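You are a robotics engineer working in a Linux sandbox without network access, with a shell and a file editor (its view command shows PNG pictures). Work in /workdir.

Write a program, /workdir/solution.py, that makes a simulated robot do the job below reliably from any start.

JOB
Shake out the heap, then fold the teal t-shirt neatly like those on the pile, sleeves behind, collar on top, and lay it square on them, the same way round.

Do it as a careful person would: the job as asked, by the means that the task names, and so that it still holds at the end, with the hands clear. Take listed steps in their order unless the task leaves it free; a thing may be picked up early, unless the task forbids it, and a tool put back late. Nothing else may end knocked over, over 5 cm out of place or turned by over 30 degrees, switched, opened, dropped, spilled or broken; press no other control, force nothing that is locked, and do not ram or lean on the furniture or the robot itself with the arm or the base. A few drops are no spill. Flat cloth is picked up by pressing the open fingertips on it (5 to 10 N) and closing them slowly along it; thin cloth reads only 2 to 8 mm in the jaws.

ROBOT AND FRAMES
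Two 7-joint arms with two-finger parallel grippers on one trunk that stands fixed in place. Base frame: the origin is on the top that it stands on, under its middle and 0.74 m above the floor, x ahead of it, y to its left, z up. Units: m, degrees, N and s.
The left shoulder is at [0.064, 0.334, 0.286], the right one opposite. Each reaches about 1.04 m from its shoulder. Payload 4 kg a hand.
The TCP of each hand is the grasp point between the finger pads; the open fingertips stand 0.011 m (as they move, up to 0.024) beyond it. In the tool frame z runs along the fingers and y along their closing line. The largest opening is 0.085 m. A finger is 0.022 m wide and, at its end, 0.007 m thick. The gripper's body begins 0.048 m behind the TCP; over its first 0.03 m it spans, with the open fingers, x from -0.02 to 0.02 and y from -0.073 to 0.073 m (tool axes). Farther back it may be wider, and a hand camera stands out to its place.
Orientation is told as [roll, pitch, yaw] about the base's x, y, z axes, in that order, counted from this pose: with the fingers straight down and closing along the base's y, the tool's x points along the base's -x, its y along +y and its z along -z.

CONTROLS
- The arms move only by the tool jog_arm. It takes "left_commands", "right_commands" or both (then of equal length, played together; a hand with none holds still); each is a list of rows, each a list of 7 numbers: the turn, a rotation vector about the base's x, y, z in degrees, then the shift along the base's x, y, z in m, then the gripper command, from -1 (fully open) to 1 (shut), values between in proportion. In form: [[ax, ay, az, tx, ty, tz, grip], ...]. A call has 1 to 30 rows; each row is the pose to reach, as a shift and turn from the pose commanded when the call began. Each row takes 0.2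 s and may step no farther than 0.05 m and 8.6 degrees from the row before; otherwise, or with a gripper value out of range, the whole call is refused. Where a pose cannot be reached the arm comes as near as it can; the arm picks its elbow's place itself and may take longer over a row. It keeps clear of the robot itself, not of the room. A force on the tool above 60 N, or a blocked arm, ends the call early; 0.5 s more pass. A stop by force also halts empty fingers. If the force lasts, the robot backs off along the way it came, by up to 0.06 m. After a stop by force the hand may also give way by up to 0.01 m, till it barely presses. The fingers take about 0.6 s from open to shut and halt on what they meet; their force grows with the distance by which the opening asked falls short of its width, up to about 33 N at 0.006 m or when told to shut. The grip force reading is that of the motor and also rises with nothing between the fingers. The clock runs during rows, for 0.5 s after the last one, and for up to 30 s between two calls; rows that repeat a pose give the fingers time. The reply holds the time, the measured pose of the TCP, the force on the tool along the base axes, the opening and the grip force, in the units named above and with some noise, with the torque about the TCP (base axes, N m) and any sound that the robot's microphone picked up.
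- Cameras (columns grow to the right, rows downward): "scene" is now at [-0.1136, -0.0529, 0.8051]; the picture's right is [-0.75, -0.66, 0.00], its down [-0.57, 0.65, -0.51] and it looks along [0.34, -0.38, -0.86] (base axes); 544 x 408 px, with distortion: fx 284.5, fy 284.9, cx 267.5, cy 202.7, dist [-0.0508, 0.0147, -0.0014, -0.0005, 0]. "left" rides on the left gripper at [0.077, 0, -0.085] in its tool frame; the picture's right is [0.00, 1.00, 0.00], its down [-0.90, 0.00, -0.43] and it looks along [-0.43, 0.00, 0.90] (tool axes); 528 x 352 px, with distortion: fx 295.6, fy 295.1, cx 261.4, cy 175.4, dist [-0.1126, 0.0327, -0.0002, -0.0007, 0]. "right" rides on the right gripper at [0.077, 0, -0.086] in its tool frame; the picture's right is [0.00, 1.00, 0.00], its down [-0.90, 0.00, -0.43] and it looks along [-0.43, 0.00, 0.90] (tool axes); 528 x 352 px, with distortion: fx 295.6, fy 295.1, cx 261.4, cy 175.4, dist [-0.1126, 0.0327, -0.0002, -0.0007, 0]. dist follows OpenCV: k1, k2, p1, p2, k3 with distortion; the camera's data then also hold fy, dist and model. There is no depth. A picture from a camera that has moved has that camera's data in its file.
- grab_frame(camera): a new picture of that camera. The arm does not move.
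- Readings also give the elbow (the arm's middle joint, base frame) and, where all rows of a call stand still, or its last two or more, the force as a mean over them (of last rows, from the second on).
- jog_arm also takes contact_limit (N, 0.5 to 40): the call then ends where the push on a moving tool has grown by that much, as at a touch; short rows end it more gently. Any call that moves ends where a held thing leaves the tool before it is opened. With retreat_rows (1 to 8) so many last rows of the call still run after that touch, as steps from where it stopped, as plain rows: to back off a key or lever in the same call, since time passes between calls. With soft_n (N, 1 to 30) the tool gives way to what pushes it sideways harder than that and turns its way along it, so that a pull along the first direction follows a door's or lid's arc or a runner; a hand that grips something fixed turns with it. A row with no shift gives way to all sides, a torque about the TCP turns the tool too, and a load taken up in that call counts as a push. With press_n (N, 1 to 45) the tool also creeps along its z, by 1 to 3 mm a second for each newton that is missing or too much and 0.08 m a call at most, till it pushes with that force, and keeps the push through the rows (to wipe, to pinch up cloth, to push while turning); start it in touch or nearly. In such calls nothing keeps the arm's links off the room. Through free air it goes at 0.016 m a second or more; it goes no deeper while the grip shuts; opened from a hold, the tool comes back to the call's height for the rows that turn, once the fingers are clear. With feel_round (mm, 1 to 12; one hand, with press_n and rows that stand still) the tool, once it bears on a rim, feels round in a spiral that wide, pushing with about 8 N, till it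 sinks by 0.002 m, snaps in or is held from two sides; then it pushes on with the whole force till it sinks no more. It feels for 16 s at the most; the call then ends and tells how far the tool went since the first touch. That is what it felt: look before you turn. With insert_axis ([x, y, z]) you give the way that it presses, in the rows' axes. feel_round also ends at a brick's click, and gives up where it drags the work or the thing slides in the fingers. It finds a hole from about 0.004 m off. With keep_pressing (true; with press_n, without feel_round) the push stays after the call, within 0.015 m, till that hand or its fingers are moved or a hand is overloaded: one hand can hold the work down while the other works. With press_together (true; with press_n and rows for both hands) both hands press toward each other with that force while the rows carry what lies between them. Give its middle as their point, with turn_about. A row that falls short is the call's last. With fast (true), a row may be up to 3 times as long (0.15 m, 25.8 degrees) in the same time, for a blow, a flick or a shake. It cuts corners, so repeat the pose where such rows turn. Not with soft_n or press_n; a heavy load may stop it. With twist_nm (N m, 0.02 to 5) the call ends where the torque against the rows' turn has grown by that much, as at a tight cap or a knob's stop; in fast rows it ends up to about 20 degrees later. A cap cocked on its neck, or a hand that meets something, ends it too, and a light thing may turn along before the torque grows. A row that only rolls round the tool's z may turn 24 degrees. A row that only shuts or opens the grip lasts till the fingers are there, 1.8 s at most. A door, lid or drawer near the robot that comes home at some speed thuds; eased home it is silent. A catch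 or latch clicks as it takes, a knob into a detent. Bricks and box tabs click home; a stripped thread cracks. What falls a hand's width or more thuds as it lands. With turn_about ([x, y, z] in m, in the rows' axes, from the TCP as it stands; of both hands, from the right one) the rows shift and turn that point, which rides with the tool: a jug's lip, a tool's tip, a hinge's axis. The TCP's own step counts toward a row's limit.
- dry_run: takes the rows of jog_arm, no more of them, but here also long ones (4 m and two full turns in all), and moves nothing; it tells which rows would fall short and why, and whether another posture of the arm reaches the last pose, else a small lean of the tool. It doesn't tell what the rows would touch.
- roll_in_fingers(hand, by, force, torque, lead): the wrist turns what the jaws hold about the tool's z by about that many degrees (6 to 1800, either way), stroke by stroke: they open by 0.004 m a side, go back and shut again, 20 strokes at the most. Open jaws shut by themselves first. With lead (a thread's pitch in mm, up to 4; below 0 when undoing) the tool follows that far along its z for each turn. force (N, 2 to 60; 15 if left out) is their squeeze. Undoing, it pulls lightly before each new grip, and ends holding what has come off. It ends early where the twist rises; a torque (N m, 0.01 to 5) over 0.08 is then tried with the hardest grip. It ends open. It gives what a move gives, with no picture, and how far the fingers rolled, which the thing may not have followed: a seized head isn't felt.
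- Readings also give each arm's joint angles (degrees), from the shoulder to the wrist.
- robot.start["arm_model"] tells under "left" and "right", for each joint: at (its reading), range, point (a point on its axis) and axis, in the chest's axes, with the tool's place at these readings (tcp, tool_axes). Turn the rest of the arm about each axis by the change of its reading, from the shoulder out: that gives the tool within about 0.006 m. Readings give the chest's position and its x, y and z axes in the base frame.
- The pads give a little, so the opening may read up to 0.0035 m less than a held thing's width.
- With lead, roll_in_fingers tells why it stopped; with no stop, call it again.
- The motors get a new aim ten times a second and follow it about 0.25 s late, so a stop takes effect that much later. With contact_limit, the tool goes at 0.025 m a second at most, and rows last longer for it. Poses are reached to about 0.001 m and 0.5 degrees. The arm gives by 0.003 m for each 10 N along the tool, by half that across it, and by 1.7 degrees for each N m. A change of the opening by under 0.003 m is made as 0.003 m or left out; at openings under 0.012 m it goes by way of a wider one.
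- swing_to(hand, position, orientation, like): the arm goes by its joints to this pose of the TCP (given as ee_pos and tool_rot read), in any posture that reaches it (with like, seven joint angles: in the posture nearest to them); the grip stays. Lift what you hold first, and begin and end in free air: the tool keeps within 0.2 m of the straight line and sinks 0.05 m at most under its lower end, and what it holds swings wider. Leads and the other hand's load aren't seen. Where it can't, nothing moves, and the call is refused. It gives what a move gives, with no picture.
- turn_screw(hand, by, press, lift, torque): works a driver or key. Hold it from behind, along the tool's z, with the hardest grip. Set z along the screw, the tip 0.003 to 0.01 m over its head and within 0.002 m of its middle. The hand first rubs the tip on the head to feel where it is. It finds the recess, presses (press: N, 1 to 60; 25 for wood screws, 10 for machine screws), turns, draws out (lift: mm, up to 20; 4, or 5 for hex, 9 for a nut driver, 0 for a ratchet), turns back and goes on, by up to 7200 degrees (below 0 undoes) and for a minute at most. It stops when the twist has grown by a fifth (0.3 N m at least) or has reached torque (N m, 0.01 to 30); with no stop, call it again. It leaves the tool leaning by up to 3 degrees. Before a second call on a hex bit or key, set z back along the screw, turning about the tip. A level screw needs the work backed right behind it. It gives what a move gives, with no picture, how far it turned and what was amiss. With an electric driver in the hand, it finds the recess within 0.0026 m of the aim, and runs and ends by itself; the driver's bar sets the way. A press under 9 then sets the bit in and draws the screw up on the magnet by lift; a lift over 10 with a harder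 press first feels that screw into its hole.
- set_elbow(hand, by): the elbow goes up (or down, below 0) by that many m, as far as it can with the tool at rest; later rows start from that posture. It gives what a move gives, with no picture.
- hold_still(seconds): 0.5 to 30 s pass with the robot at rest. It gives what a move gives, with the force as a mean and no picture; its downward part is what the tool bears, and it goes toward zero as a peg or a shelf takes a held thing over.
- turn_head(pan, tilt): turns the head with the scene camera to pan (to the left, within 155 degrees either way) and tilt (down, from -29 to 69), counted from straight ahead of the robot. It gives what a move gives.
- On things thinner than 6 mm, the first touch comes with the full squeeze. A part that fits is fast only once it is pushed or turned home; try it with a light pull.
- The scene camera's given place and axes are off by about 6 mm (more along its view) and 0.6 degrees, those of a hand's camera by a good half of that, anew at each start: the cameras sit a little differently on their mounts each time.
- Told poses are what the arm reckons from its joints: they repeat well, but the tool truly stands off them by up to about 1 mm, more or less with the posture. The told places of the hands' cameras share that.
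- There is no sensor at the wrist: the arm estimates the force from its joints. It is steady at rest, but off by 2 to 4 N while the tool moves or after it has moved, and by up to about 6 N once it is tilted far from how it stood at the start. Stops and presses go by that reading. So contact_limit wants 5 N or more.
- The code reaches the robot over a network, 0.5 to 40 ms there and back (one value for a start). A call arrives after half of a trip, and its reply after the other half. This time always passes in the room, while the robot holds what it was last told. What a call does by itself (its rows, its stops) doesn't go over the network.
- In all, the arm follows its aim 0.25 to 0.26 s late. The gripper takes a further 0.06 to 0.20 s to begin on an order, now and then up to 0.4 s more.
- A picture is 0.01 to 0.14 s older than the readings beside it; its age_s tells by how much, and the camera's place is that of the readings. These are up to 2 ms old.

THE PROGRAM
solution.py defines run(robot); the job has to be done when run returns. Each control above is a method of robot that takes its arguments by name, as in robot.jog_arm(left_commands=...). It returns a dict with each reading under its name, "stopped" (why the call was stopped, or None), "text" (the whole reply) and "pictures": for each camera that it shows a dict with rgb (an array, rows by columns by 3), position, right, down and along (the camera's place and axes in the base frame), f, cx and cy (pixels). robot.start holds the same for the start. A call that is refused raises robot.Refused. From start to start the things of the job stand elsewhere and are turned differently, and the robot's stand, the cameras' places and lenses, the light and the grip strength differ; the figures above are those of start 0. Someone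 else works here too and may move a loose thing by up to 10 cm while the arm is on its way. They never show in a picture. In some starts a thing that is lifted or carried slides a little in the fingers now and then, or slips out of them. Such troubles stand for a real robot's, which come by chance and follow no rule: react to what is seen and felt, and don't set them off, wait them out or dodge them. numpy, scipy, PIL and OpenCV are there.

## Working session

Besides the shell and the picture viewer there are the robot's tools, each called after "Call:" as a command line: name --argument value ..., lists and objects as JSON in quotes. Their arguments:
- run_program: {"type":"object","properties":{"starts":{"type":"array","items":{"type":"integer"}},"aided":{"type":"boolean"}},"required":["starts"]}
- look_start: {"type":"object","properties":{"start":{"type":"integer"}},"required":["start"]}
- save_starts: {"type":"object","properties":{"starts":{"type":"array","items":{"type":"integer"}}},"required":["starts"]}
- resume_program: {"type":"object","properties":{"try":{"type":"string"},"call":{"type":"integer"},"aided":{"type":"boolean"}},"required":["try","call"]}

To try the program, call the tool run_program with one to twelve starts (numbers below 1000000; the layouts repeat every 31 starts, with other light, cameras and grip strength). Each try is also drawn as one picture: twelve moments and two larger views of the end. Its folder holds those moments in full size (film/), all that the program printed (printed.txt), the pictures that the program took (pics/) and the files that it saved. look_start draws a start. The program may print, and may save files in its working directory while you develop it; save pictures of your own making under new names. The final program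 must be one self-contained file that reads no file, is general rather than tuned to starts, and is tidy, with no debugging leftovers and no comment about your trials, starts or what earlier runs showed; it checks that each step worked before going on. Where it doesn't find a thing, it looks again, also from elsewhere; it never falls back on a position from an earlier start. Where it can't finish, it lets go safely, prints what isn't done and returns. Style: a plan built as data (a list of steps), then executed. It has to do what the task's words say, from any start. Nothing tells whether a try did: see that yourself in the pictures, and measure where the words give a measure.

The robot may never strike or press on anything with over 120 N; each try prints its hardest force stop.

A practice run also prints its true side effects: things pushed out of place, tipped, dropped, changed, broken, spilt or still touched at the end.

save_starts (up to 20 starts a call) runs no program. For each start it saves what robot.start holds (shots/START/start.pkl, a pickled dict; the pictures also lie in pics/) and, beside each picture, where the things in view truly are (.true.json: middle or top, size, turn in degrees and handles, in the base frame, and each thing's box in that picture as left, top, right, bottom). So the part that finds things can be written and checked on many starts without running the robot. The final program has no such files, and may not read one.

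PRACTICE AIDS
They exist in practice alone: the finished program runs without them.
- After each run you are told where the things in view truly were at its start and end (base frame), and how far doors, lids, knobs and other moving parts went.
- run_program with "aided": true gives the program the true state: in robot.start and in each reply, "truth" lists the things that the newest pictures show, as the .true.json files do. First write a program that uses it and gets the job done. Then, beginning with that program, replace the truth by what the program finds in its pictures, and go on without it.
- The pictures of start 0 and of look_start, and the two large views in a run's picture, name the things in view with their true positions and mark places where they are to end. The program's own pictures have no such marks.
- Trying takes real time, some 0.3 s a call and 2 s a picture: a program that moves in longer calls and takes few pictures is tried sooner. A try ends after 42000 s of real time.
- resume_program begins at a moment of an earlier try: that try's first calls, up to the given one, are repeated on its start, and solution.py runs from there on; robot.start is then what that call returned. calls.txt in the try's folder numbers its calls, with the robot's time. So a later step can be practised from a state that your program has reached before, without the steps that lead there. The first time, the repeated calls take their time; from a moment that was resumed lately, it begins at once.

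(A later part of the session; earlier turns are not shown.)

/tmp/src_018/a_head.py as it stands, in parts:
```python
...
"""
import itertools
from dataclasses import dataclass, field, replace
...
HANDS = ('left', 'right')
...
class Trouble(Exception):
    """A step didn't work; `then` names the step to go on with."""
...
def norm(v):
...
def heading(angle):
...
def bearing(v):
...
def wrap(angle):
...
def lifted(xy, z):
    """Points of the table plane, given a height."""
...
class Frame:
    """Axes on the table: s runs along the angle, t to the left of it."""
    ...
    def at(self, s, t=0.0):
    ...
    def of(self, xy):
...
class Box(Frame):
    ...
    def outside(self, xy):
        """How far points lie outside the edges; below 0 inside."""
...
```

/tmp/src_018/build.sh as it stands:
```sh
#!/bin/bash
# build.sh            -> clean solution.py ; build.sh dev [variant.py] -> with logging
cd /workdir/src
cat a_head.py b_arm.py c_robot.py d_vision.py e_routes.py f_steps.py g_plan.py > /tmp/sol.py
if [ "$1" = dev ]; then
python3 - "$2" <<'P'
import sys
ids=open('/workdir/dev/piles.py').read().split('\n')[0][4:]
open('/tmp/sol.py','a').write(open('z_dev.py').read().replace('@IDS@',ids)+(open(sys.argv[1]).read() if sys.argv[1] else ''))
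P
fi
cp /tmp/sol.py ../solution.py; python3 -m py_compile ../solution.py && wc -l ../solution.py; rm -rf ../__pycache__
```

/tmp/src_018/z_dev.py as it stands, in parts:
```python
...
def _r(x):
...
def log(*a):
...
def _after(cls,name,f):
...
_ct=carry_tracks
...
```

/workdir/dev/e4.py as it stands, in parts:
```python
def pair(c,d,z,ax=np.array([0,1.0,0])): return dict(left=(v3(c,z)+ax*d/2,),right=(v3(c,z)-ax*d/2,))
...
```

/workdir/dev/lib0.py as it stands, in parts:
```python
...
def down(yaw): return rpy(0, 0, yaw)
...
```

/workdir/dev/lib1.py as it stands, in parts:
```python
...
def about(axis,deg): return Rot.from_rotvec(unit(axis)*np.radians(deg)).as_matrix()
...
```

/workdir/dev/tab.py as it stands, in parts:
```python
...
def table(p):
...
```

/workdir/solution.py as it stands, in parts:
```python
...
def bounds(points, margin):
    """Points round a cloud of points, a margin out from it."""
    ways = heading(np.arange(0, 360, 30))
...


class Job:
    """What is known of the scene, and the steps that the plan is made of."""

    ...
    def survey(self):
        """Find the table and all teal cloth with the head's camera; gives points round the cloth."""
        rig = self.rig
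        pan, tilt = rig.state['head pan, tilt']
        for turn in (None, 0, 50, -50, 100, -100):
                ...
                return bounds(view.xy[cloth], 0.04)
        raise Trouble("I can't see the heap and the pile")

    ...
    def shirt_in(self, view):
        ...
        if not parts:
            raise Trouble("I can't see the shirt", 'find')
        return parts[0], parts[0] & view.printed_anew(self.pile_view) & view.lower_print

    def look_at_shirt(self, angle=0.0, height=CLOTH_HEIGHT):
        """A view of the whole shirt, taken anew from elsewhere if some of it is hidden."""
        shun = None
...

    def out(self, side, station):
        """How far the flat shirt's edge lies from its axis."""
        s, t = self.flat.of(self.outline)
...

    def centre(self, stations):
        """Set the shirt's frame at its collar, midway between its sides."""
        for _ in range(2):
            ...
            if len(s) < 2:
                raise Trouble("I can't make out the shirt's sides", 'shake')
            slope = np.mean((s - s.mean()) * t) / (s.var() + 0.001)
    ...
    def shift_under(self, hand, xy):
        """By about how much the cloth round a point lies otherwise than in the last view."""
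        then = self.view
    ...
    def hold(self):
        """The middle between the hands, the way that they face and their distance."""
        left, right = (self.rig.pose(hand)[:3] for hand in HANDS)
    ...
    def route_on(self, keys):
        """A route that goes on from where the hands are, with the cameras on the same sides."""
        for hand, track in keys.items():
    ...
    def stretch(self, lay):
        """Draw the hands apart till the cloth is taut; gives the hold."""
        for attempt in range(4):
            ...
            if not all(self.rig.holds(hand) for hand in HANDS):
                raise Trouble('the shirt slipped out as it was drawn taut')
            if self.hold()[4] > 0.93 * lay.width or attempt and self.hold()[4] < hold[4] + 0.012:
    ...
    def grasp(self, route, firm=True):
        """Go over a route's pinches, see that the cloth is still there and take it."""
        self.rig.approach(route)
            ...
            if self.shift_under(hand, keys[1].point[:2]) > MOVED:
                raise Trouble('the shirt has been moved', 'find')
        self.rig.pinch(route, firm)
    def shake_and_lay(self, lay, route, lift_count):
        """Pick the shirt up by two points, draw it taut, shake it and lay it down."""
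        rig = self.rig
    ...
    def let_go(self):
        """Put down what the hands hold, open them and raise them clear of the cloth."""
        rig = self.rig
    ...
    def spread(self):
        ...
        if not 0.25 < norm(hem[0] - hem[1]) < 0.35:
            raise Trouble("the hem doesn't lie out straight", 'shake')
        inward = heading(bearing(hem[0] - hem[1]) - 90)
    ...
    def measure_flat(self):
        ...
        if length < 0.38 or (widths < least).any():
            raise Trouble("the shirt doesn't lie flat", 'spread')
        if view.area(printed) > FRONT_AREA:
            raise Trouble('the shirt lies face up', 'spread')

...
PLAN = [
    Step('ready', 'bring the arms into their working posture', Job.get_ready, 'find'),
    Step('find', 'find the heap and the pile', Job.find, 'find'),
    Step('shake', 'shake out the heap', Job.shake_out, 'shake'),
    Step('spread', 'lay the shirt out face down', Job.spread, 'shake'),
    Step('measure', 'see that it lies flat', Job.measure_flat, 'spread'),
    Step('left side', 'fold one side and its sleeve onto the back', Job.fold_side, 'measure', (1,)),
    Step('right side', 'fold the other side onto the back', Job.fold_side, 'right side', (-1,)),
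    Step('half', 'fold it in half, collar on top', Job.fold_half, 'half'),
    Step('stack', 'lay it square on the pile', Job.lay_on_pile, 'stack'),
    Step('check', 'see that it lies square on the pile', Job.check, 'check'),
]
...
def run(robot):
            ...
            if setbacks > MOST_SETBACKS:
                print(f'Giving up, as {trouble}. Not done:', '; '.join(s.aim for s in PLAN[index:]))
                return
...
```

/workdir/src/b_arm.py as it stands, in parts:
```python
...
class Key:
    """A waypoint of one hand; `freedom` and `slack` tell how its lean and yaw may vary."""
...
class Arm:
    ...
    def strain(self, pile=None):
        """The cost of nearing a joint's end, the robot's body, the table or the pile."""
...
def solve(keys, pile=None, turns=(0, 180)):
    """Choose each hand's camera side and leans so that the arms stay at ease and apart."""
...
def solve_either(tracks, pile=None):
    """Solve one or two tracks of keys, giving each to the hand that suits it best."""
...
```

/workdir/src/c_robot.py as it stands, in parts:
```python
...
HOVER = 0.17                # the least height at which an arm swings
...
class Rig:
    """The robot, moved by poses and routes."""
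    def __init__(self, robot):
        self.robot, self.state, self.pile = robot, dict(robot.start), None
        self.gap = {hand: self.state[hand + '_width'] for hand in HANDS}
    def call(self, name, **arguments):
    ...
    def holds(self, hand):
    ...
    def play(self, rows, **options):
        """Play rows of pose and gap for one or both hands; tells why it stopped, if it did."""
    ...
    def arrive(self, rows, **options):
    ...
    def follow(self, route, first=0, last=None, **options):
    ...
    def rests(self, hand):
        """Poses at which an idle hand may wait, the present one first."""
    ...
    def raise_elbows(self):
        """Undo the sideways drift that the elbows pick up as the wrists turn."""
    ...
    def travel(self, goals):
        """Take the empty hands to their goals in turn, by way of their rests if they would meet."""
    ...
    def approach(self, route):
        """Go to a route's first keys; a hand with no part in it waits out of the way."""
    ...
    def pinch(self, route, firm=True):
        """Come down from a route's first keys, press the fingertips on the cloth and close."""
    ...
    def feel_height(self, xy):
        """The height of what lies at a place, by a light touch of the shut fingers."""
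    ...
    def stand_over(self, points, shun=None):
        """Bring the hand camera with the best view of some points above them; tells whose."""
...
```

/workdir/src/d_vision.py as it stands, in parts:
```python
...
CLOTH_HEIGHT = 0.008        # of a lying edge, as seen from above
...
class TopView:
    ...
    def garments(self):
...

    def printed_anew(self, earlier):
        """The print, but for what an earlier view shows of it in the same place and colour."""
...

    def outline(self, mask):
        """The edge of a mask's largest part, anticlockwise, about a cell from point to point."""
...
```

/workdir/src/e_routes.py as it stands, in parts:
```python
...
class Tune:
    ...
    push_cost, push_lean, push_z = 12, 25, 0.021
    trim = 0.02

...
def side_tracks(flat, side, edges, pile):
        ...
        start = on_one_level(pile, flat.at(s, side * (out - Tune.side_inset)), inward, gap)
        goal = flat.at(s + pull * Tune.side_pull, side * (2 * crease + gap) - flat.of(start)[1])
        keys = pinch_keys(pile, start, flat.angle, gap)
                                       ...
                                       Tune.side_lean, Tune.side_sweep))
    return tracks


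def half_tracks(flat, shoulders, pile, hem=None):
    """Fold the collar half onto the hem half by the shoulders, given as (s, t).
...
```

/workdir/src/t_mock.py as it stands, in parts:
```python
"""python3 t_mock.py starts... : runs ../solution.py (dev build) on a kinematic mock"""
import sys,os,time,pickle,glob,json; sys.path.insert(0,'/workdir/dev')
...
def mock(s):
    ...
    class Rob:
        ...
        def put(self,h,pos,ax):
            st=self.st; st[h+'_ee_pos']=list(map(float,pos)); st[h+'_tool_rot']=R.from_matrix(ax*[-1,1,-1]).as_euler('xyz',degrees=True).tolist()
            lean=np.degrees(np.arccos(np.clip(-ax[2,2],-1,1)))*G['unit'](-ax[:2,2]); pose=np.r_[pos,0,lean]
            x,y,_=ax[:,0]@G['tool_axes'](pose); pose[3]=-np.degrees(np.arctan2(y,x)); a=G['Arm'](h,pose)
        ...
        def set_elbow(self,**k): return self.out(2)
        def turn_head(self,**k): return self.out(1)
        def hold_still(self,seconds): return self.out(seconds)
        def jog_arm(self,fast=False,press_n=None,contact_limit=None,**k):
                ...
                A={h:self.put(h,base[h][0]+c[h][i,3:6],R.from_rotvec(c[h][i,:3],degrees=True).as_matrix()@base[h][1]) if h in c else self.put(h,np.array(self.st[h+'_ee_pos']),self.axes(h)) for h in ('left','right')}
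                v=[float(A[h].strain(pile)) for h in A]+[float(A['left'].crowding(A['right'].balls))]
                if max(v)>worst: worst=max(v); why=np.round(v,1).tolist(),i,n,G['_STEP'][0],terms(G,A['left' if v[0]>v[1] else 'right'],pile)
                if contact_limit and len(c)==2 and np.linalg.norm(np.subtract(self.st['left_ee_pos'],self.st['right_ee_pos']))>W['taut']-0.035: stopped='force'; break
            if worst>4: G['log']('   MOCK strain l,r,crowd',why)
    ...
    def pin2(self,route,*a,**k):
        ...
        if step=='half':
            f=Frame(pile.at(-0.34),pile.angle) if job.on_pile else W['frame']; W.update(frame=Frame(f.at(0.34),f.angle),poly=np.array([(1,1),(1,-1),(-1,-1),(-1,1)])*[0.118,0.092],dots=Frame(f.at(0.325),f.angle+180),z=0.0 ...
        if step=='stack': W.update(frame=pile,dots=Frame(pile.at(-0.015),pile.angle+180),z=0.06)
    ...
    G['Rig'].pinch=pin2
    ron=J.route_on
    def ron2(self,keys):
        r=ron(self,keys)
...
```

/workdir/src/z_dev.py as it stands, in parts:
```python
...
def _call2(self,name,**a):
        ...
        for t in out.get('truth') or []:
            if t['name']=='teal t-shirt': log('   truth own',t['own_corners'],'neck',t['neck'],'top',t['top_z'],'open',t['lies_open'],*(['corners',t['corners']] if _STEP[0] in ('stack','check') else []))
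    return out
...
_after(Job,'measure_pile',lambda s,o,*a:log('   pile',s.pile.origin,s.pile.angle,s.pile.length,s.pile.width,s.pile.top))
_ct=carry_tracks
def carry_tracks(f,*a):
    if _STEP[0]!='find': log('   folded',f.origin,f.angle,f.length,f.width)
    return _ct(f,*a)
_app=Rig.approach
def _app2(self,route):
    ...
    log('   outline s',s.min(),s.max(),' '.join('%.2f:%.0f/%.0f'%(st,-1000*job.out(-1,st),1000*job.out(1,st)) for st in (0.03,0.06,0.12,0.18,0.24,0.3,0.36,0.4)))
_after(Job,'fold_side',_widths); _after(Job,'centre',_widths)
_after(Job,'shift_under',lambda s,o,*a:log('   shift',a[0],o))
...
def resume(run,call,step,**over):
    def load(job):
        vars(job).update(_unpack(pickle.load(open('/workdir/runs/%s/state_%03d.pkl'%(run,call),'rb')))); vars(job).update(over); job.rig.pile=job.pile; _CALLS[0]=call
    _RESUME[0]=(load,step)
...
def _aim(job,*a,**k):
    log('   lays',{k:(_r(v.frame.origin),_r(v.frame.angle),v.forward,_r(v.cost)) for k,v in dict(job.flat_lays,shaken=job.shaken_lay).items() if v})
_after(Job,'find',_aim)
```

View /workdir/pics/v_a.png

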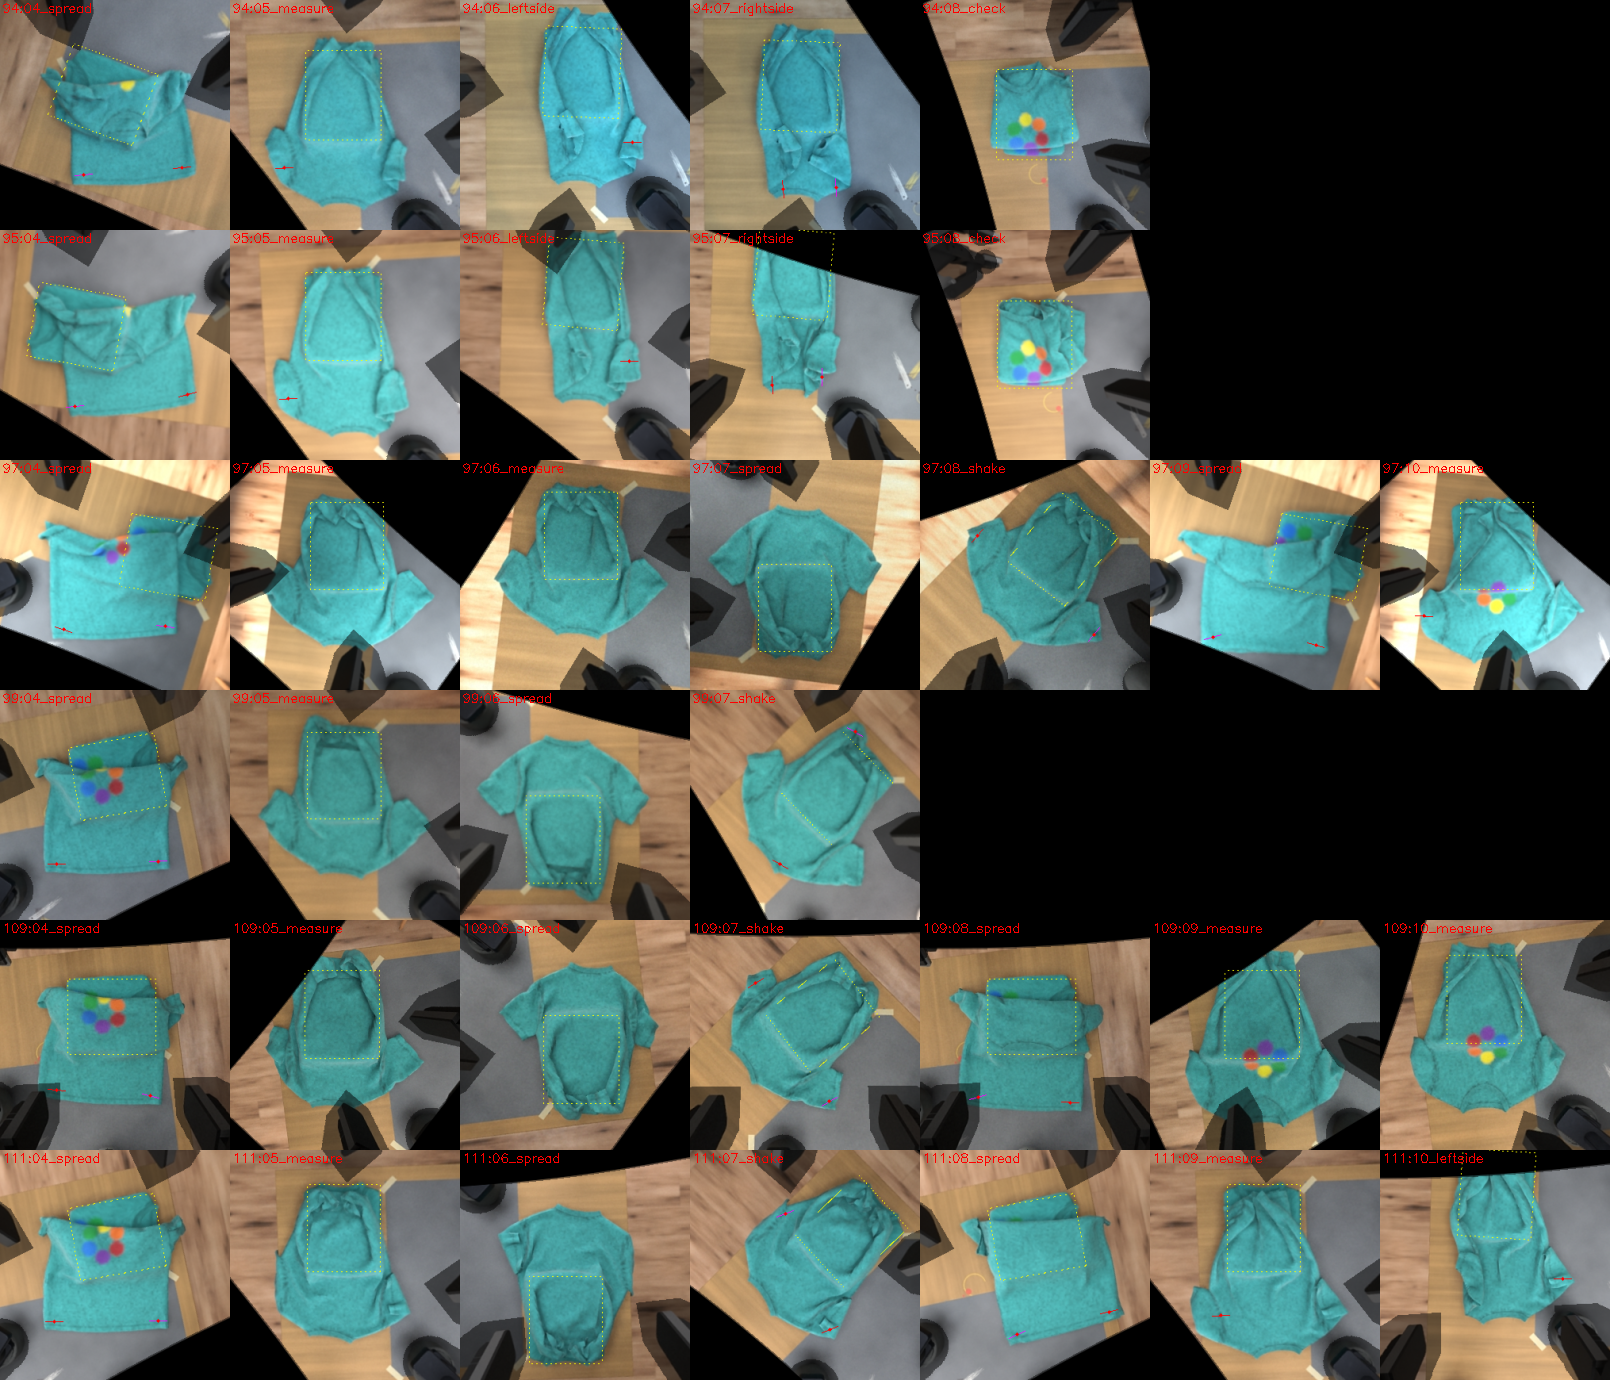

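View /workdir/pics/v_b.png

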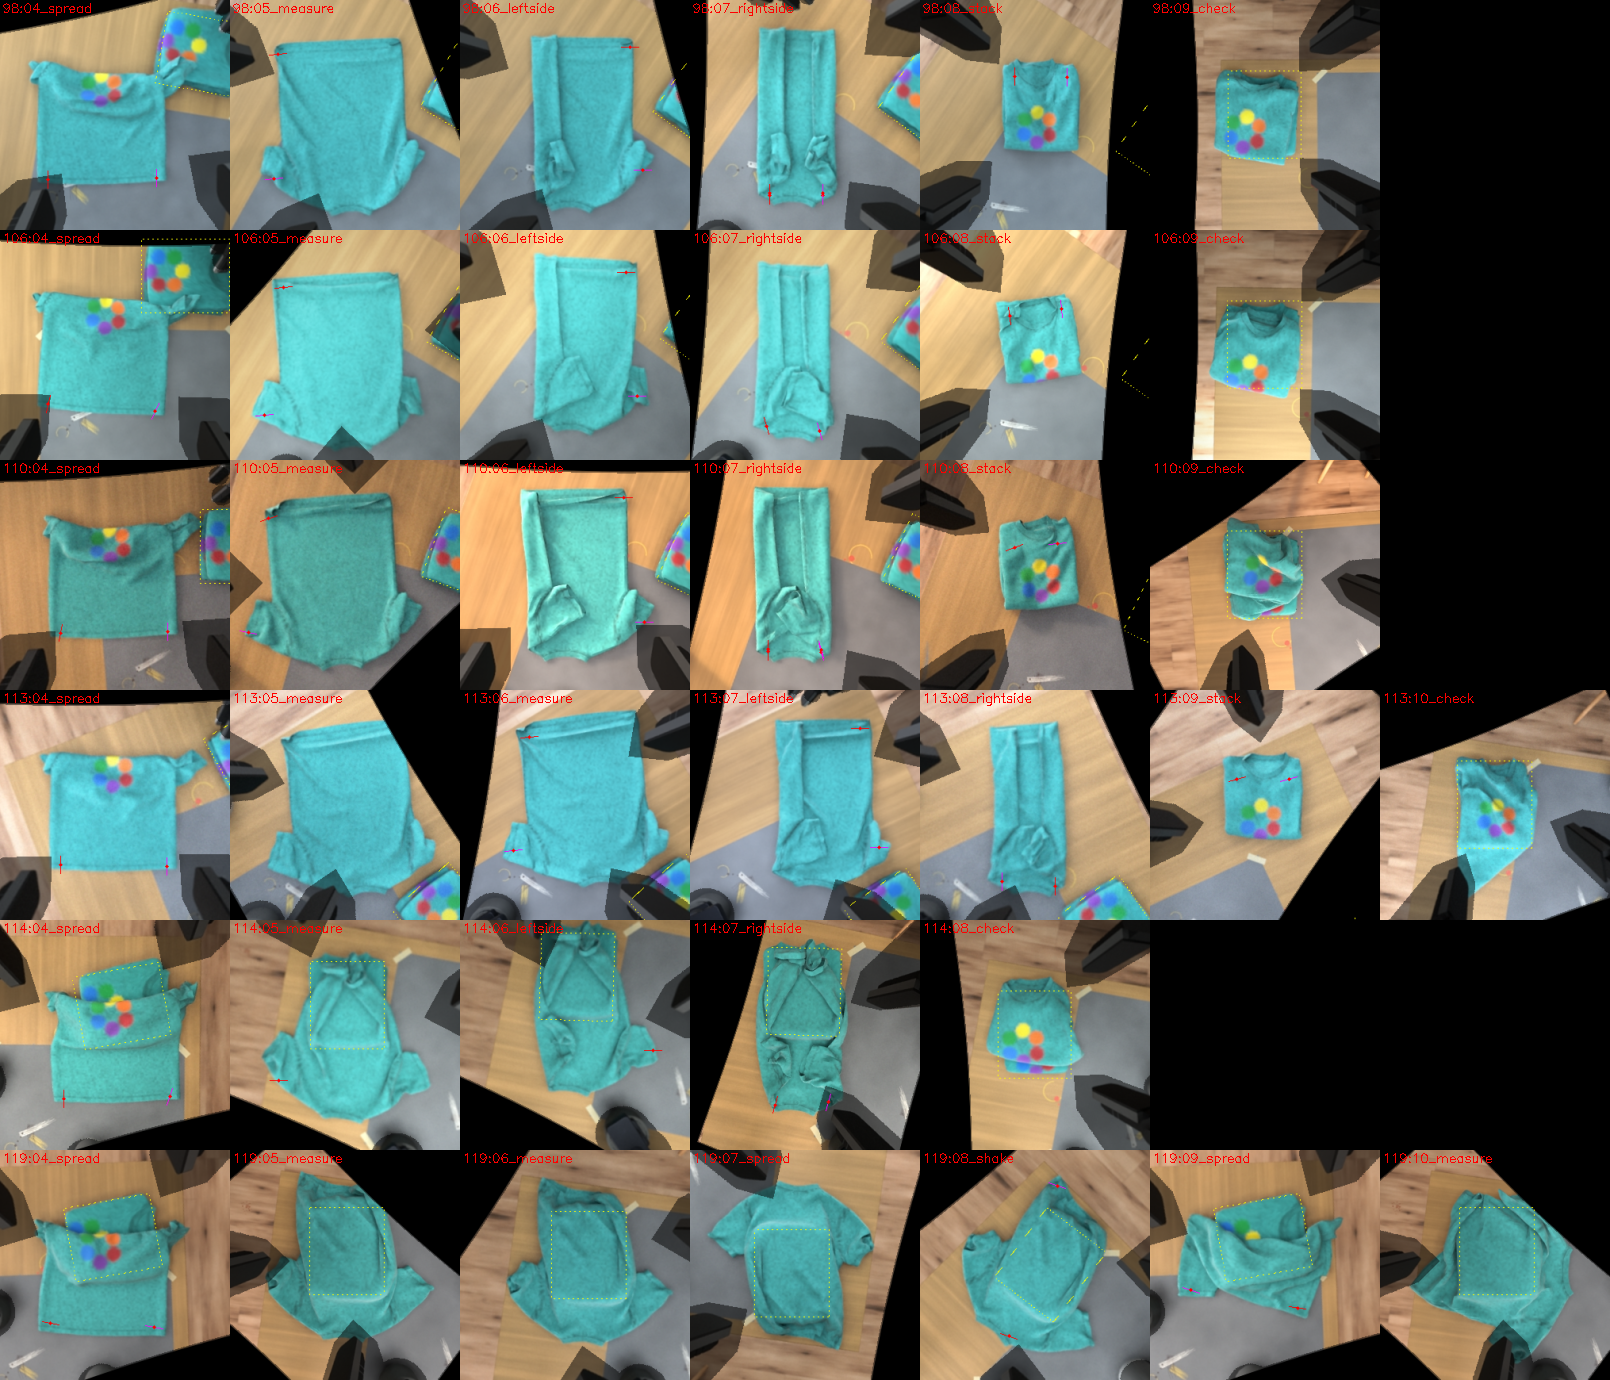

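```bash
cd /workdir/src; grep -n "self.pile\|rig.pile" c_robot.py; python3 - <<'E'
import re
p='c_robot.py'; s=open(p).read()
s=s.replace("self.robot, self.state, self.pile = robot, dict(robot.start), None","self.robot, self.state = robot, dict(robot.start)")
open(p,'w').write(s)

p='d_vision.py'; s=open(p).read()
a=s.index("    def printed_anew(self, earlier):"); b=s.index("    def outline(self, mask):")
s=s[:a]+'''    def locate(self, earlier):
        """Where an earlier view's frame would have to lie for its print to fall on this one's."""
        cells = earlier.morph(earlier.printed, cv2.MORPH_DILATE, 0.008)[::2, ::2]
        s, t = earlier.frame.of(earlier.xy[::2, ::2][cells])
        now = np.dstack([self.green_over_red, self.green_over_blue])
        then = np.dstack([earlier.green_over_red, earlier.green_over_blue])[::2, ::2][cells]
        now, then = now - np.median(now[self.teal], 0), then - np.median(
            np.dstack([earlier.green_over_red, earlier.green_over_blue])[earlier.teal], 0)
        best, ticks = earlier.frame, np.arange(-6, 7)
        for shift, turn in ((0.012, 6.0), (0.002, 1.0)):
            origins = best.at(shift * ticks[:, None], shift * ticks[None, :]).reshape(-1, 1, 2)
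            angles = best.angle + turn * ticks
            misfit = np.array([
                np.minimum(norm(self.sample(now, Frame(origins, angle).at(s, t)) - then), 0.8).mean(-1)
                for angle in angles])
            i, j = np.unravel_index(misfit.argmin(), misfit.shape)
            best = Frame(origins[j, 0], angles[i])
        return best, misfit.min()

'''+s[b:]
open(p,'w').write(s)

p='e_routes.py'; s=open(p).read()
old=s[s.index("        goal = flat.at(s + pull * Tune.side_pull"):s.index("    return tracks\n\n\ndef half_tracks")]
s=s.replace(old,'''        way = max(2 * (side * flat.of(start)[1] - crease) - gap, out - crease)
        goal = start + way * inward + pull * Tune.side_pull * heading(flat.angle)
        keys = pinch_keys(pile, start, flat.angle, gap)
        tracks.append(keys + arch_keys(pile, keys[-1], goal, Tune.side_z, min(Tune.side_rise, 0.65 * way),
                                       Tune.side_lean, Tune.side_sweep))
''')
open(p,'w').write(s)
E
cat > f_steps.py <<'E'

# ---------------------------------------------------------------- the steps

STRETCH_FORCE = 5.0
SHAKE = [(0.1, -0.03), (-0.01, 0.005)] * 2 + [(0.0, 0.0)] * 3       # out and up, row by row
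MOVED = 0.03
PRINT_AREA = 0.002          # of the print on a folded shirt, at the least
DOT_AREA = 0.0003           # this much of its lower dots shows that the front is up
PRINT_REACH = 0.24          # from the hem to just beyond the lowest dot
NEAT = 0.025                # how far size and edges may differ from the pile's


def ring(middle, radius):
    return middle + radius * heading(np.arange(0, 360, 30))


def bounds(points, margin):
    """Points round a cloud of points, a margin out from it."""
    ways = heading(np.arange(0, 360, 30))
    return points[(points @ ways.T).argmax(0)] + margin * ways


class Job:
    """What is known of the scene, and the steps that the plan is made of."""

    def __init__(self, robot):
        self.rig = Rig(robot)
        self.table = self.pile = self.pile_view = None
        self.home = None            # where the pile stood at first
        self.place = None           # where it has to stand for both hands to reach it
        self.around = None          # points round the shirt, as last seen or laid
        self.shaken_lay = None      # where to lay it once it is shaken out
        self.flat_lays = {}         # where to lay it for folding, going forward or not
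        self.view = None            # the newest view from above
        self.laid = None            # the frame along which it was last laid, from the hem
        self.flat = None            # the shirt's own frame, once it lies flat
        self.outline = None         # its edge, but for what the pile confuses
        self.folded = None          # its box, once it is folded
        self.on_pile = False        # whether its hem half lies on the pile
        self.deeper = 0.0           # how much farther in to pinch, after a miss

    # ---- looking

    def look(self, points, angle=0.0, height=CLOTH_HEIGHT, shun=None):
        hand = self.rig.stand_over(points, shun)
        middle = (points.min(0) + points.max(0)) / 2
        self.view = TopView(self.rig.picture(hand), Frame(middle, angle), height)
        return self.view, hand

    def survey(self):
        """Find the table and all teal cloth with the head's camera; gives points round the cloth."""
        rig = self.rig
        pan, tilt = rig.state['head pan, tilt']
        for turn in (None, 0, 50, -50, 100, -100):
            if turn is not None:
                rig.travel({hand: rig.rests(hand)[-1] for hand in HANDS})
                rig.call('turn_head', pan=float(np.clip(pan + turn, -150, 150)), tilt=tilt)
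            picture = rig.picture('scene')
            view = TopView(picture, Frame(np.zeros(2), 0.0), 0.02, half=1.0, cell=0.005)
            cloth = np.any([np.zeros_like(view.clear)] + view.pieces(view.teal), 0)
            if view.area(cloth) > 0.025 and norm(np.ptp(view.xy[cloth], axis=0)) > 0.3:
                self.table = self.table or find_table(picture)
                return bounds(view.xy[cloth], 0.04)
        raise Trouble("I can't see the heap and the pile")

    def folded_in(self, view, near):
        """The cells of the folded, printed shirt that lies nearest to a place."""
        found = [whole for whole in view.garments()
                 if view.area(whole & view.printed) > PRINT_AREA and view.area(whole) < 0.075]
        if not found:
            raise Trouble("I can't make out a folded shirt", 'find')
        return min(found, key=lambda whole: norm(view.xy[whole].mean(0) - near))

    def measure_pile(self, near):
        """Find the pile's edges from above and, the first time, its height by touch."""
        view, _ = self.look(ring(near, 0.19), height=0.03)
        near = view.xy[self.folded_in(view, near)].mean(0)
        top = self.pile.top if self.pile else self.rig.feel_height(near)
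        if top < 0.01:
            raise Trouble("the pile isn't where I saw it", 'find')
        view = TopView(view.picture, view.frame, 0.7 * top)
        whole = self.folded_in(view, near)
        to_collar = view.xy[whole].mean(0) - view.xy[whole & view.printed].mean(0)
        self.pile = replace(fit_box(view.outline(whole), bearing(to_collar), 20), top=top)
        self.pile_view = TopView(view.picture, self.pile, top, half=0.13)

    def shirt_in(self, view):
        """The loose shirt's cells, with those of the pile if it touches that."""
        pile = view.covered_by(self.pile, 0.012)
        parts = [part for part in view.pieces(view.cloth) if view.area(part & ~pile) > 0.004]
        if not parts:
            raise Trouble("I can't see the shirt", 'find')
        return parts[0]

    def look_at_shirt(self, angle=0.0, height=CLOTH_HEIGHT):
        """A view of the whole shirt, taken anew from elsewhere if some of it is hidden."""
        shun = None
        for _ in range(3):
            view, hand = self.look(self.around, angle, height, shun)
            shirt = self.shirt_in(view)
            loose = shirt & ~view.covered_by(self.pile, 0.012)
            self.around = bounds(view.xy[shirt if self.on_pile else loose], 0.03)
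            rim = view.morph(loose, cv2.MORPH_DILATE, 0.006) & ~view.morph(shirt, cv2.MORPH_DILATE, 0.002)
            if (~view.clear[rim]).mean() < 0.15:
                break
            shun = hand if shun is None else None
        outline = view.outline(shirt)
        self.outline = outline[~view.sample(view.covered_by(self.pile, 0.01), outline)]
        return view, shirt

    def front_is_up(self, view, shirt, hem):
        """Whether the print's lower dots show where they can't be the pile's; s runs from the hem."""
        s, t = hem.of(view.xy)
        own = ~view.covered_by(self.pile, 0.03) | (s < PRINT_REACH) & (np.abs(t) < 0.1)
        return view.area(view.lower_print & shirt & own) > DOT_AREA

    def out(self, side, station):
        """How far the flat shirt's edge lies from its axis."""
        s, t = self.flat.of(self.outline)
        return farthest(side * t, s, station)

    def centre(self, stations):
        """Set the shirt's frame at its collar, midway between its sides."""
        for _ in range(2):
            self.flat = Frame(self.flat.at(self.flat.of(self.outline)[0].min()), self.flat.angle)
            middles = np.array([(self.out(1, s) - self.out(-1, s)) / 2 for s in stations])
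            s, t = stations[np.isfinite(middles)], middles[np.isfinite(middles)]
            if len(s) < 2:
                raise Trouble("I can't make out the shirt's sides", 'shake')
            if self.on_pile:
                s, t = np.c_[np.array([s, t]), np.tile(self.flat.of(self.laid.origin), (2, 1)).T]
            slope = np.mean((s - s.mean()) * t) / (s.var() + 0.001)
            self.flat = Frame(self.flat.at(0.0, t.mean() - slope * s.mean()),
                              self.flat.angle + np.degrees(np.arctan(slope)))

    def hem_at(self, side, least):
        """How far along the shirt one of its hem's corners lies."""
        s, t = self.flat.of(self.outline)
        return s[np.argmax(np.where(side * t > least, s + side * t, -1))]

    def shift_under(self, hand, xy):
        """By about how much the cloth round a point lies otherwise than in the last view."""
        then = self.view
        now = TopView(self.rig.picture(hand), Frame(xy, 0.0), then.height, half=0.1)
        seen = now.clear & then.sample(then.clear & ~then.covered_by(self.pile, 0.02), now.xy)
        differ = (now.teal != then.sample(then.teal, now.xy)) & seen & ~now.covered_by(self.pile, 0.02)
        return 2 * now.cell * ndimage.distance_transform_edt(differ)[norm(now.xy - xy) < 0.04].max()

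    def free_corners(self, view, shirt):
        beside = ~view.covered_by(self.pile, 0.02)
        return [corner for corner in corners(view.outline(shirt)) if view.sample(beside, corner.point)]

    # ---- handling

    def hold(self):
        """The middle between the hands, the way that they face and their distance."""
        left, right = (self.rig.pose(hand)[:3] for hand in HANDS)
        return np.array([*(left + right) / 2, bearing(left - right) - 90, norm(left - right)])

    def route_on(self, keys):
        """A route that goes on from where the hands are, with the cameras on the same sides."""
        for hand, track in keys.items():
            pose = self.rig.pose(hand)
            turn = 180 * round((pose[3] - track[0].yaw) / 180)
            here = Key(pose[:3], pose[3], lean=pose[4:], freedom='fixed')
            keys[hand] = [here] + [replace(key, yaw=key.yaw + turn) for key in track]
        return solve(keys, self.pile, turns=(0,))

    def stretch(self, lay):
        """Draw the hands apart till the cloth is taut; gives the hold."""
        for attempt in range(4):
            hold = self.hold()
            wider = hold_keys([[*hold[:4], lay.width + 0.1]], turn=lay.turn())
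            self.rig.play(self.rig.rows(self.route_on(wider), 1), contact_limit=STRETCH_FORCE)
            self.check_hold(HANDS, 'drawn taut')
            if self.hold()[4] > 0.93 * lay.width or attempt and self.hold()[4] < hold[4] + 0.012:
                break
        return self.hold()

    def check_hold(self, hands, when):
        if not all(self.rig.holds(hand) for hand in hands):
            raise Trouble(f'the shirt slipped out as it was {when}', 'shake')

    def shake(self, hold, slack):
        rows, frame = {}, Frame(np.zeros(2), hold[3])
        way = np.sign(frame.of(EASIEST - hold[:2])[0]) or 1.0
        for hand, inward in zip(HANDS, (-slack / 2, slack / 2)):
            moves = [lifted(frame.at(way * out, inward), up) for out, up in SHAKE]
            rows[hand] = np.r_[self.rig.pose(hand), 0] + np.pad(moves, ((0, 0), (0, 4)))
        self.rig.arrive(rows, fast=True)
        self.check_hold(HANDS, 'shaken')

    def grasp(self, route, firm=True):
        """Go over a route's pinches, see that the cloth is still there and take it."""
        self.rig.approach(route)
        for hand, keys in route.keys.items():
            if self.shift_under(hand, keys[1].point[:2]) > MOVED:
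                raise Trouble('the shirt has been moved', 'find')
        self.rig.pinch(route, firm)

    def shake_and_lay(self, lay, route, lift_count):
        """Pick the shirt up by two points, draw it taut, shake it and lay it down."""
        rig = self.rig
        self.grasp(route)
        self.laid, self.on_pile = lay.frame, False
        self.around = bounds(lay.frame.at(*mirrored(FLAT_EDGE * [lay.run / SHIRT_LENGTH, 1]).T), 0.04)
        rig.follow(route, 2, lift_count)
        rig.raise_elbows()
        hold = self.stretch(lay)
        self.shake(hold, 0.012)
        lay = replace(lay, width=hold[4] - 0.008)
        rig.follow(self.route_on(lay.lay_keys(self.pile, hold[3])), 1)

    def run_tracks(self, tracks, firm=True):
        route = solve_either(tracks, self.pile)
        self.grasp(route, firm)
        self.rig.follow(route, 2)

    def push_pile(self, goal):
        route = solve_either([push_track(self.pile, goal)])
        self.rig.approach(route)
        self.rig.follow(route, 1)
        self.pile = replace(self.pile, origin=self.pile.at(self.pile.of(goal.origin)[0]))

    def let_go(self):
        """Put down what the hands hold, open them and raise them clear of the cloth."""
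        rig = self.rig
        holding = [hand for hand in HANDS if rig.holds(hand)]
        keys = {}
        for hand in HANDS:
            pose = rig.pose(hand)
            here = Key(pose[:3], pose[3], max(rig.gap[hand], 0.035), pose[4:])
            keys[hand] = [replace(here, point=lifted(pose[:2], max(pose[2], HOVER)))] * 4
            if hand in holding:
                low = replace(here, point=lifted(pose[:2], min(pose[2], 0.1)), gap=0.0)
                keys[hand] = [low] + release_keys(low, 0.035)
        rig.play(rig.rows(self.route_on(keys), 1))
        if holding:
            self.around = ring(np.mean([rig.pose(hand)[:2] for hand in holding], 0), 0.3)

    # ---- steps

    def rest(self):
        if not self.rig.travel({hand: self.rig.rests(hand)[2] for hand in HANDS}):
            raise Trouble("the arms don't get to their rests")

    def find(self):
        view, _ = self.look(self.survey(), height=0.03)
        whole = self.folded_in(view, self.pile.origin if self.pile else view.frame.origin)
        self.measure_pile(view.xy[whole].mean(0))
        self.home = self.home or self.pile
        self.around = bounds(view.xy[self.shirt_in(view) & ~view.covered_by(self.pile, 0.025)], 0.04)
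        self.place = plan_pile_place(self.pile)
        self.flat_lays = {forward: plan_flat_lay(self.table, self.pile, self.place, forward)
                          for forward in (True, False)}
        self.shaken_lay = any(self.flat_lays.values()) and plan_shaken_lay(self.table, self.pile, self.flat_lays)
        if not self.shaken_lay:
            raise Trouble('there is no room to spread the shirt')

    def shake_out(self):
        view, shirt = self.look_at_shirt()
        lay = self.shaken_lay
        pairs = sorted(itertools.combinations(self.free_corners(view, shirt), 2),
                       key=lambda pair: -norm(pair[0].point - pair[1].point))
        if not pairs:
            raise Trouble("I can't see two corners to take the shirt by", 'find')
        grips = np.array([corner.point + (Tune.tip_inset + self.deeper) * corner.inward for corner in pairs[0]])
        route, count = min((lay.route(order, self.pile, 60) for order in (grips, grips[::-1])),
                           key=lambda option: option[0].cost)
        self.shake_and_lay(lay, route, count)

    def spread(self):
        view, shirt = self.look_at_shirt(self.laid.angle)
        s, t = self.laid.of(self.outline)
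        low = s < s.min() + 0.12
        hem = np.array([self.outline[low][np.argmax(side * t[low] - 1.3 * s[low])] for side in (1, -1)])
        if not 0.25 < norm(hem[0] - hem[1]) < 0.35:
            raise Trouble("the hem doesn't lie out straight", 'shake')
        face_up = self.front_is_up(view, shirt, Frame(hem.mean(0), bearing(hem[0] - hem[1]) - 90))
        _, lay, route, count = spreads(hem, face_up, self.flat_lays, self.pile, self.deeper)
        if not lay:
            raise Trouble('the hem lies where the hands cannot get at it', 'shake')
        self.shake_and_lay(lay, route, count)
        self.flat, self.laid = lay.frame, Frame(lay.frame.at(lay.run), lay.frame.angle + 180)
        self.on_pile = lay.on_pile

    def measure_flat(self):
        view, shirt = self.look_at_shirt(self.flat.angle)
        self.centre(np.r_[0.012, 0.02, 0.028, np.arange(0.23, 0.39, 0.02)[:0 if self.on_pile else None]])
        widths = np.array([self.out(1, s) + self.out(-1, s) for s in (0.06, 0.12, 0.25, 0.3, 0.36)])
        if self.on_pile:
            length, least = self.flat.of(self.laid.origin)[0] + 0.06, [0.18, 0.27, 0, 0, 0]
        else:
            length, least = np.mean([self.hem_at(side, 0.1) for side in (1, -1)]), [0.22, 0.31, 0.27, 0.27, 0.26]
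        s, t = self.flat.of(view.xy)
        if view.area(view.printed & shirt & (s < 0.22) & (np.abs(t) < 0.1)) > PRINT_AREA / 2:
            raise Trouble('the shirt lies face up', 'shake' if self.on_pile else 'spread')
        if length < 0.38 or (widths < least).any():
            raise Trouble("the shirt doesn't lie flat", 'shake' if self.on_pile else 'spread')

    def edge(self, side, station, crease):
        """Where a side's edge can be pinched on the table, and the crease to fold it about."""
        out = np.nan_to_num(self.out(side, station), nan=0.13)
        outs = np.arange(0.1, out, 0.001)
        held = max(outs[self.table.outside(self.flat.at(station, side * outs)) < -0.018], default=0.1)
        return station, held - self.deeper, crease

    def fold_side(self, side):
        half = self.pile.width / 2
        if self.on_pile:
            edges = [self.edge(side, s, half + Tune.pile_crease - max(Tune.least_out - self.out(side, s), 0) / 2)
                     for s in Tune.pile_stations]
        else:
            hem, edges = self.hem_at(side, 0.1), []
            for s, seen_at, crease, expected in ((SLEEVE_AT, SLEEVE_AT, Tune.sleeve_crease, -0.001),
                                                 (hem - 0.018, hem - 0.038, Tune.hem_crease, -0.004)):
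                wide = self.out(-side, seen_at) - half - expected       # the other side, if it is folded
                edges.append(self.edge(side, s, half + crease - (wide if abs(wide) < 0.035 else 0.0)))
        self.run_tracks(side_tracks(self.flat, side, edges, self.pile), firm=False)
        self.look_at_shirt(self.flat.angle)

    def trim(self):
        """Tuck in what still sticks out beyond the strip's sides."""
        half, stations = self.pile.width / 2, np.arange(0.04, 0.42, 0.01)
        for _ in range(Tune.trims):
            if not self.on_pile:
                self.centre(np.arange(0.23, 0.39, 0.02))
            out, side, station = max((np.nan_to_num(self.out(side, s)), side, s)
                                     for side in (1, -1) for s in stations)
            if out < half + Tune.trim:
                return
            edge = self.edge(side, station, half + Tune.trim_crease)
            self.run_tracks(side_tracks(self.flat, side, [edge], self.pile), firm=False)
            self.look_at_shirt(self.flat.angle)

    def fold_half(self):
        self.centre(np.arange(0.05, 0.15 if self.on_pile else 0.39, 0.02))
        s, t = self.flat.of(self.outline)
        shoulders = []
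        for side in (1, -1):
            out = min(Tune.half_t, np.nan_to_num(self.out(side, 0.05), nan=1) - 0.014)
            shoulders.append((s[np.abs(t - side * out) < 0.003].min() + self.deeper / 2, side * out))
        hem = None if self.on_pile else np.mean([self.hem_at(side, 0.04) for side in (1, -1)])
        self.run_tracks(half_tracks(self.flat, shoulders, self.pile, hem))
        self.around = ring(self.pile.origin if self.on_pile else self.flat.at(FOLDED_AT), 0.17)

    def measure_folded(self):
        view, _ = self.look_at_shirt(self.flat.angle, 0.018)
        whole = self.folded_in(view, self.flat.at(FOLDED_AT))
        self.folded = fit_box(view.outline(whole), self.flat.angle)
        if max(abs(self.folded.length - self.pile.length), abs(self.folded.width - self.pile.width)) > Tune.neat:
            raise Trouble("it hasn't come out the size of those on the pile", 'shake')

    def fetch_pile(self):
        """See where the pile stands now, and draw it nearer if one hand can't reach it there."""
        self.measure_pile(self.pile.origin)
        if abs(self.pile.of(self.place.origin)[0]) > 0.04:
            self.push_pile(self.place)
            self.measure_pile(self.pile.origin)

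    def stack(self):
        self.run_tracks(carry_tracks(self.folded, self.pile))

    def check_stack(self):
        view, _ = self.look(ring(self.pile.origin, 0.19), self.pile.angle, self.pile.top + 0.018)
        overhang = self.pile.outside(view.outline(self.folded_in(view, self.pile.origin))).max()
        top, misfit = view.locate(self.pile_view)
        return overhang, self.pile.of(top.origin), wrap(top.angle - self.pile.angle), misfit

    def return_pile(self):
        for _ in range(2):
            if self.home is None or abs(self.pile.of(self.home.origin)[0]) < 0.025:
                return
            self.push_pile(self.home)
            view, _ = self.look(ring(self.pile.origin, 0.19), self.pile.angle, self.pile.top)
            self.pile = replace(self.pile, origin=view.xy[self.folded_in(view, self.pile.origin)].mean(0))
E
cat > g_plan.py <<'E'


# ---------------------------------------------------------------- the plan

@dataclass
class Step:
    name: str
    aim: str
    action: object
    fallback: str               # the step to go back to, unless the trouble names another
    arguments: tuple = ()
    beside_pile: bool = False   # left out where the shirt is folded on the pile itself


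PLAN = [
    Step('ready', 'bring the arms into their working posture', Job.rest, 'find'),
    Step('find', 'find the heap and the pile', Job.find, 'find'),
    Step('shake', 'shake out the heap', Job.shake_out, 'shake'),
    Step('spread', 'lay the shirt out face down', Job.spread, 'shake'),
    Step('measure', 'see that it lies flat', Job.measure_flat, 'shake'),
    Step('left side', 'fold one side and its sleeve onto the back', Job.fold_side, 'measure', (1,)),
    Step('right side', 'fold the other side onto the back', Job.fold_side, 'right side', (-1,)),
    Step('trim', 'tuck in what sticks out', Job.trim, 'half'),
    Step('half', 'fold it in half, collar on top', Job.fold_half, 'half'),
    Step('fetch', 'have the pile within reach of both hands', Job.fetch_pile, 'fetch', beside_pile=True),
    Step('size', "see that it has the pile's size", Job.measure_folded, 'shake', beside_pile=True),
    Step('stack', 'lay it square on the pile', Job.stack, 'size', beside_pile=True),
    Step('check', 'see that it lies square on the pile', Job.check_stack, 'check'),
    Step('return', 'leave the pile where it stood', Job.return_pile, 'return'),
    Step('clear', 'take the hands away', Job.rest, 'clear'),
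]
MOST_SETBACKS = 2


def run(robot):
    job, names = Job(robot), [step.name for step in PLAN]
    index = setbacks = 0
    while index < len(PLAN):
        step = PLAN[index]
        try:
            if not (step.beside_pile and job.on_pile):
                step.action(job, *step.arguments)
            index, job.deeper = index + 1, 0.0
        except Trouble as trouble:
            setbacks += 1
            with suppress(Trouble):
                job.let_go()
            if setbacks > MOST_SETBACKS:
                with suppress(Trouble):
                    job.return_pile()
                print(f'Giving up, as {trouble}. Not done:', '; '.join(s.aim for s in PLAN[index:]))
                return
            if isinstance(trouble, Missed):
                job.deeper += 0.012
            else:
                index = names.index(trouble.then or step.fallback)
E
sed -i 's/^import itertools$/import itertools\nfrom contextlib import suppress/' a_head.py
sed -i 's/^    trim = 0.02$/    trim, trims, trim_crease, neat = 0.02, 3, -0.008, 0.04/' e_routes.py
python3 - <<'E'
p='z_dev.py'; s=open(p).read()
s=s.replace("; job.rig.pile=job.pile","")
s=s.replace('''_ct=carry_tracks
def carry_tracks(f,*a):
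    if _STEP[0]!='find': log('   folded',f.origin,f.angle,f.length,f.width)
    return _ct(f,*a)
''','''_fb=fit_box
def fit_box(*a):
    f=_fb(*a); log('   box',f.origin,f.angle,f.length,f.width,'sticks',f.outside(a[0]).max()); return f
_after(Job,'check_stack',lambda s,o,*a:log('   RESULT',o))
_after(Job,'front_is_up',lambda s,o,*a:log('   front up',o))
_after(Rig,'feel_height',lambda s,o,*a:log('   felt',o))
''')
s=s.replace("_STEP[0] in ('stack','check')","_STEP[0] in ('size','check','return')")
s=s.replace("_after(Job,'fold_side',_widths); _after(Job,'centre',_widths)","_after(Job,'fold_side',_widths); _after(Job,'centre',_widths); _after(Job,'trim',_widths)")
s=s.replace("(_r(v.frame.origin),_r(v.frame.angle),v.forward,_r(v.cost))","(_r(v.frame.origin),_r(v.frame.angle),v.forward,v.on_pile,_r(v.cost))")
s=s.replace("if v})\n","if v},'place',job.place.origin)\n")
open(p,'w').write(s)

p='t_mock.py'; s=open(p).read()
s=s.replace("pose=np.r_[pos,0,lean]","pose=np.r_[pos-G['tcp_shift'](ax),0,lean]")
s=s.replace("                if contact_limit and len(c)==2","                if contact_limit and len(c)==1 and self.st[list(c)[0]+'_ee_pos'][2]<0.067: h=list(c)[0]; self.st[h+'_ee_pos'][2]=0.066; stopped='force'; break\n                if contact_limit and len(c)==2")
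s=s.replace("v=[float(A[h].strain(pile)) for h in A]","v=[float(A[h].strain(None if G['_STEP'][0] in ('fetch','return') else pile)) for h in A]")
s=s.replace("    ron=J.route_on\n","""    pp=J.push_pile
    def pp2(self,goal):
        pp(self,goal); pile.origin=self.pile.origin
        if G['_STEP'][0]=='return': W.update(dots=Frame(pile.at(-0.015),pile.angle+180))
    J.push_pile=pp2
    ron=J.route_on
""")
s=s.replace("*[0.118,0.092],dots","*[0.112,0.092],dots")
open(p,'w').write(s)
E
./build.sh dev v0.py; OMP_NUM_THREADS=1 OPENBLAS_NUM_THREADS=1 python3 t_mock.py 5 1 0 14
```

```text
54:        self.robot, self.state, self.pile = robot, dict(robot.start), None
1724 ../solution.py
5 t 293.5 routes 0.0 3.9 6.7 0.1 0.3 11.3 15.1
1 t 262.6 routes 0.0 8.1 18.3 0.7 0.7 11.0
0 t 333.8 routes 0.0 10.6 10.6 1.8 1.1 14.6 0.0 30.2 0.0 
      MOCK strain l,r,crowd ([0.0, 95.1, 0.0], 19, 23, 'stack', 'span 0.25 bend 37 twist -178 rad 0.11 body 0.056 own 0.050 low 0.267') 
      MOCK strain l,r,crowd ([0.0, 56.7, 0.0], 0, 23, 'stack', 'span 0.25 bend 38 twist -122 rad 0.10 body 0.056 own 0.068 low 0.260')
14 t 306.1 routes 0.0 8.7 5.0 0.2 0.3 10.6 13.1
```

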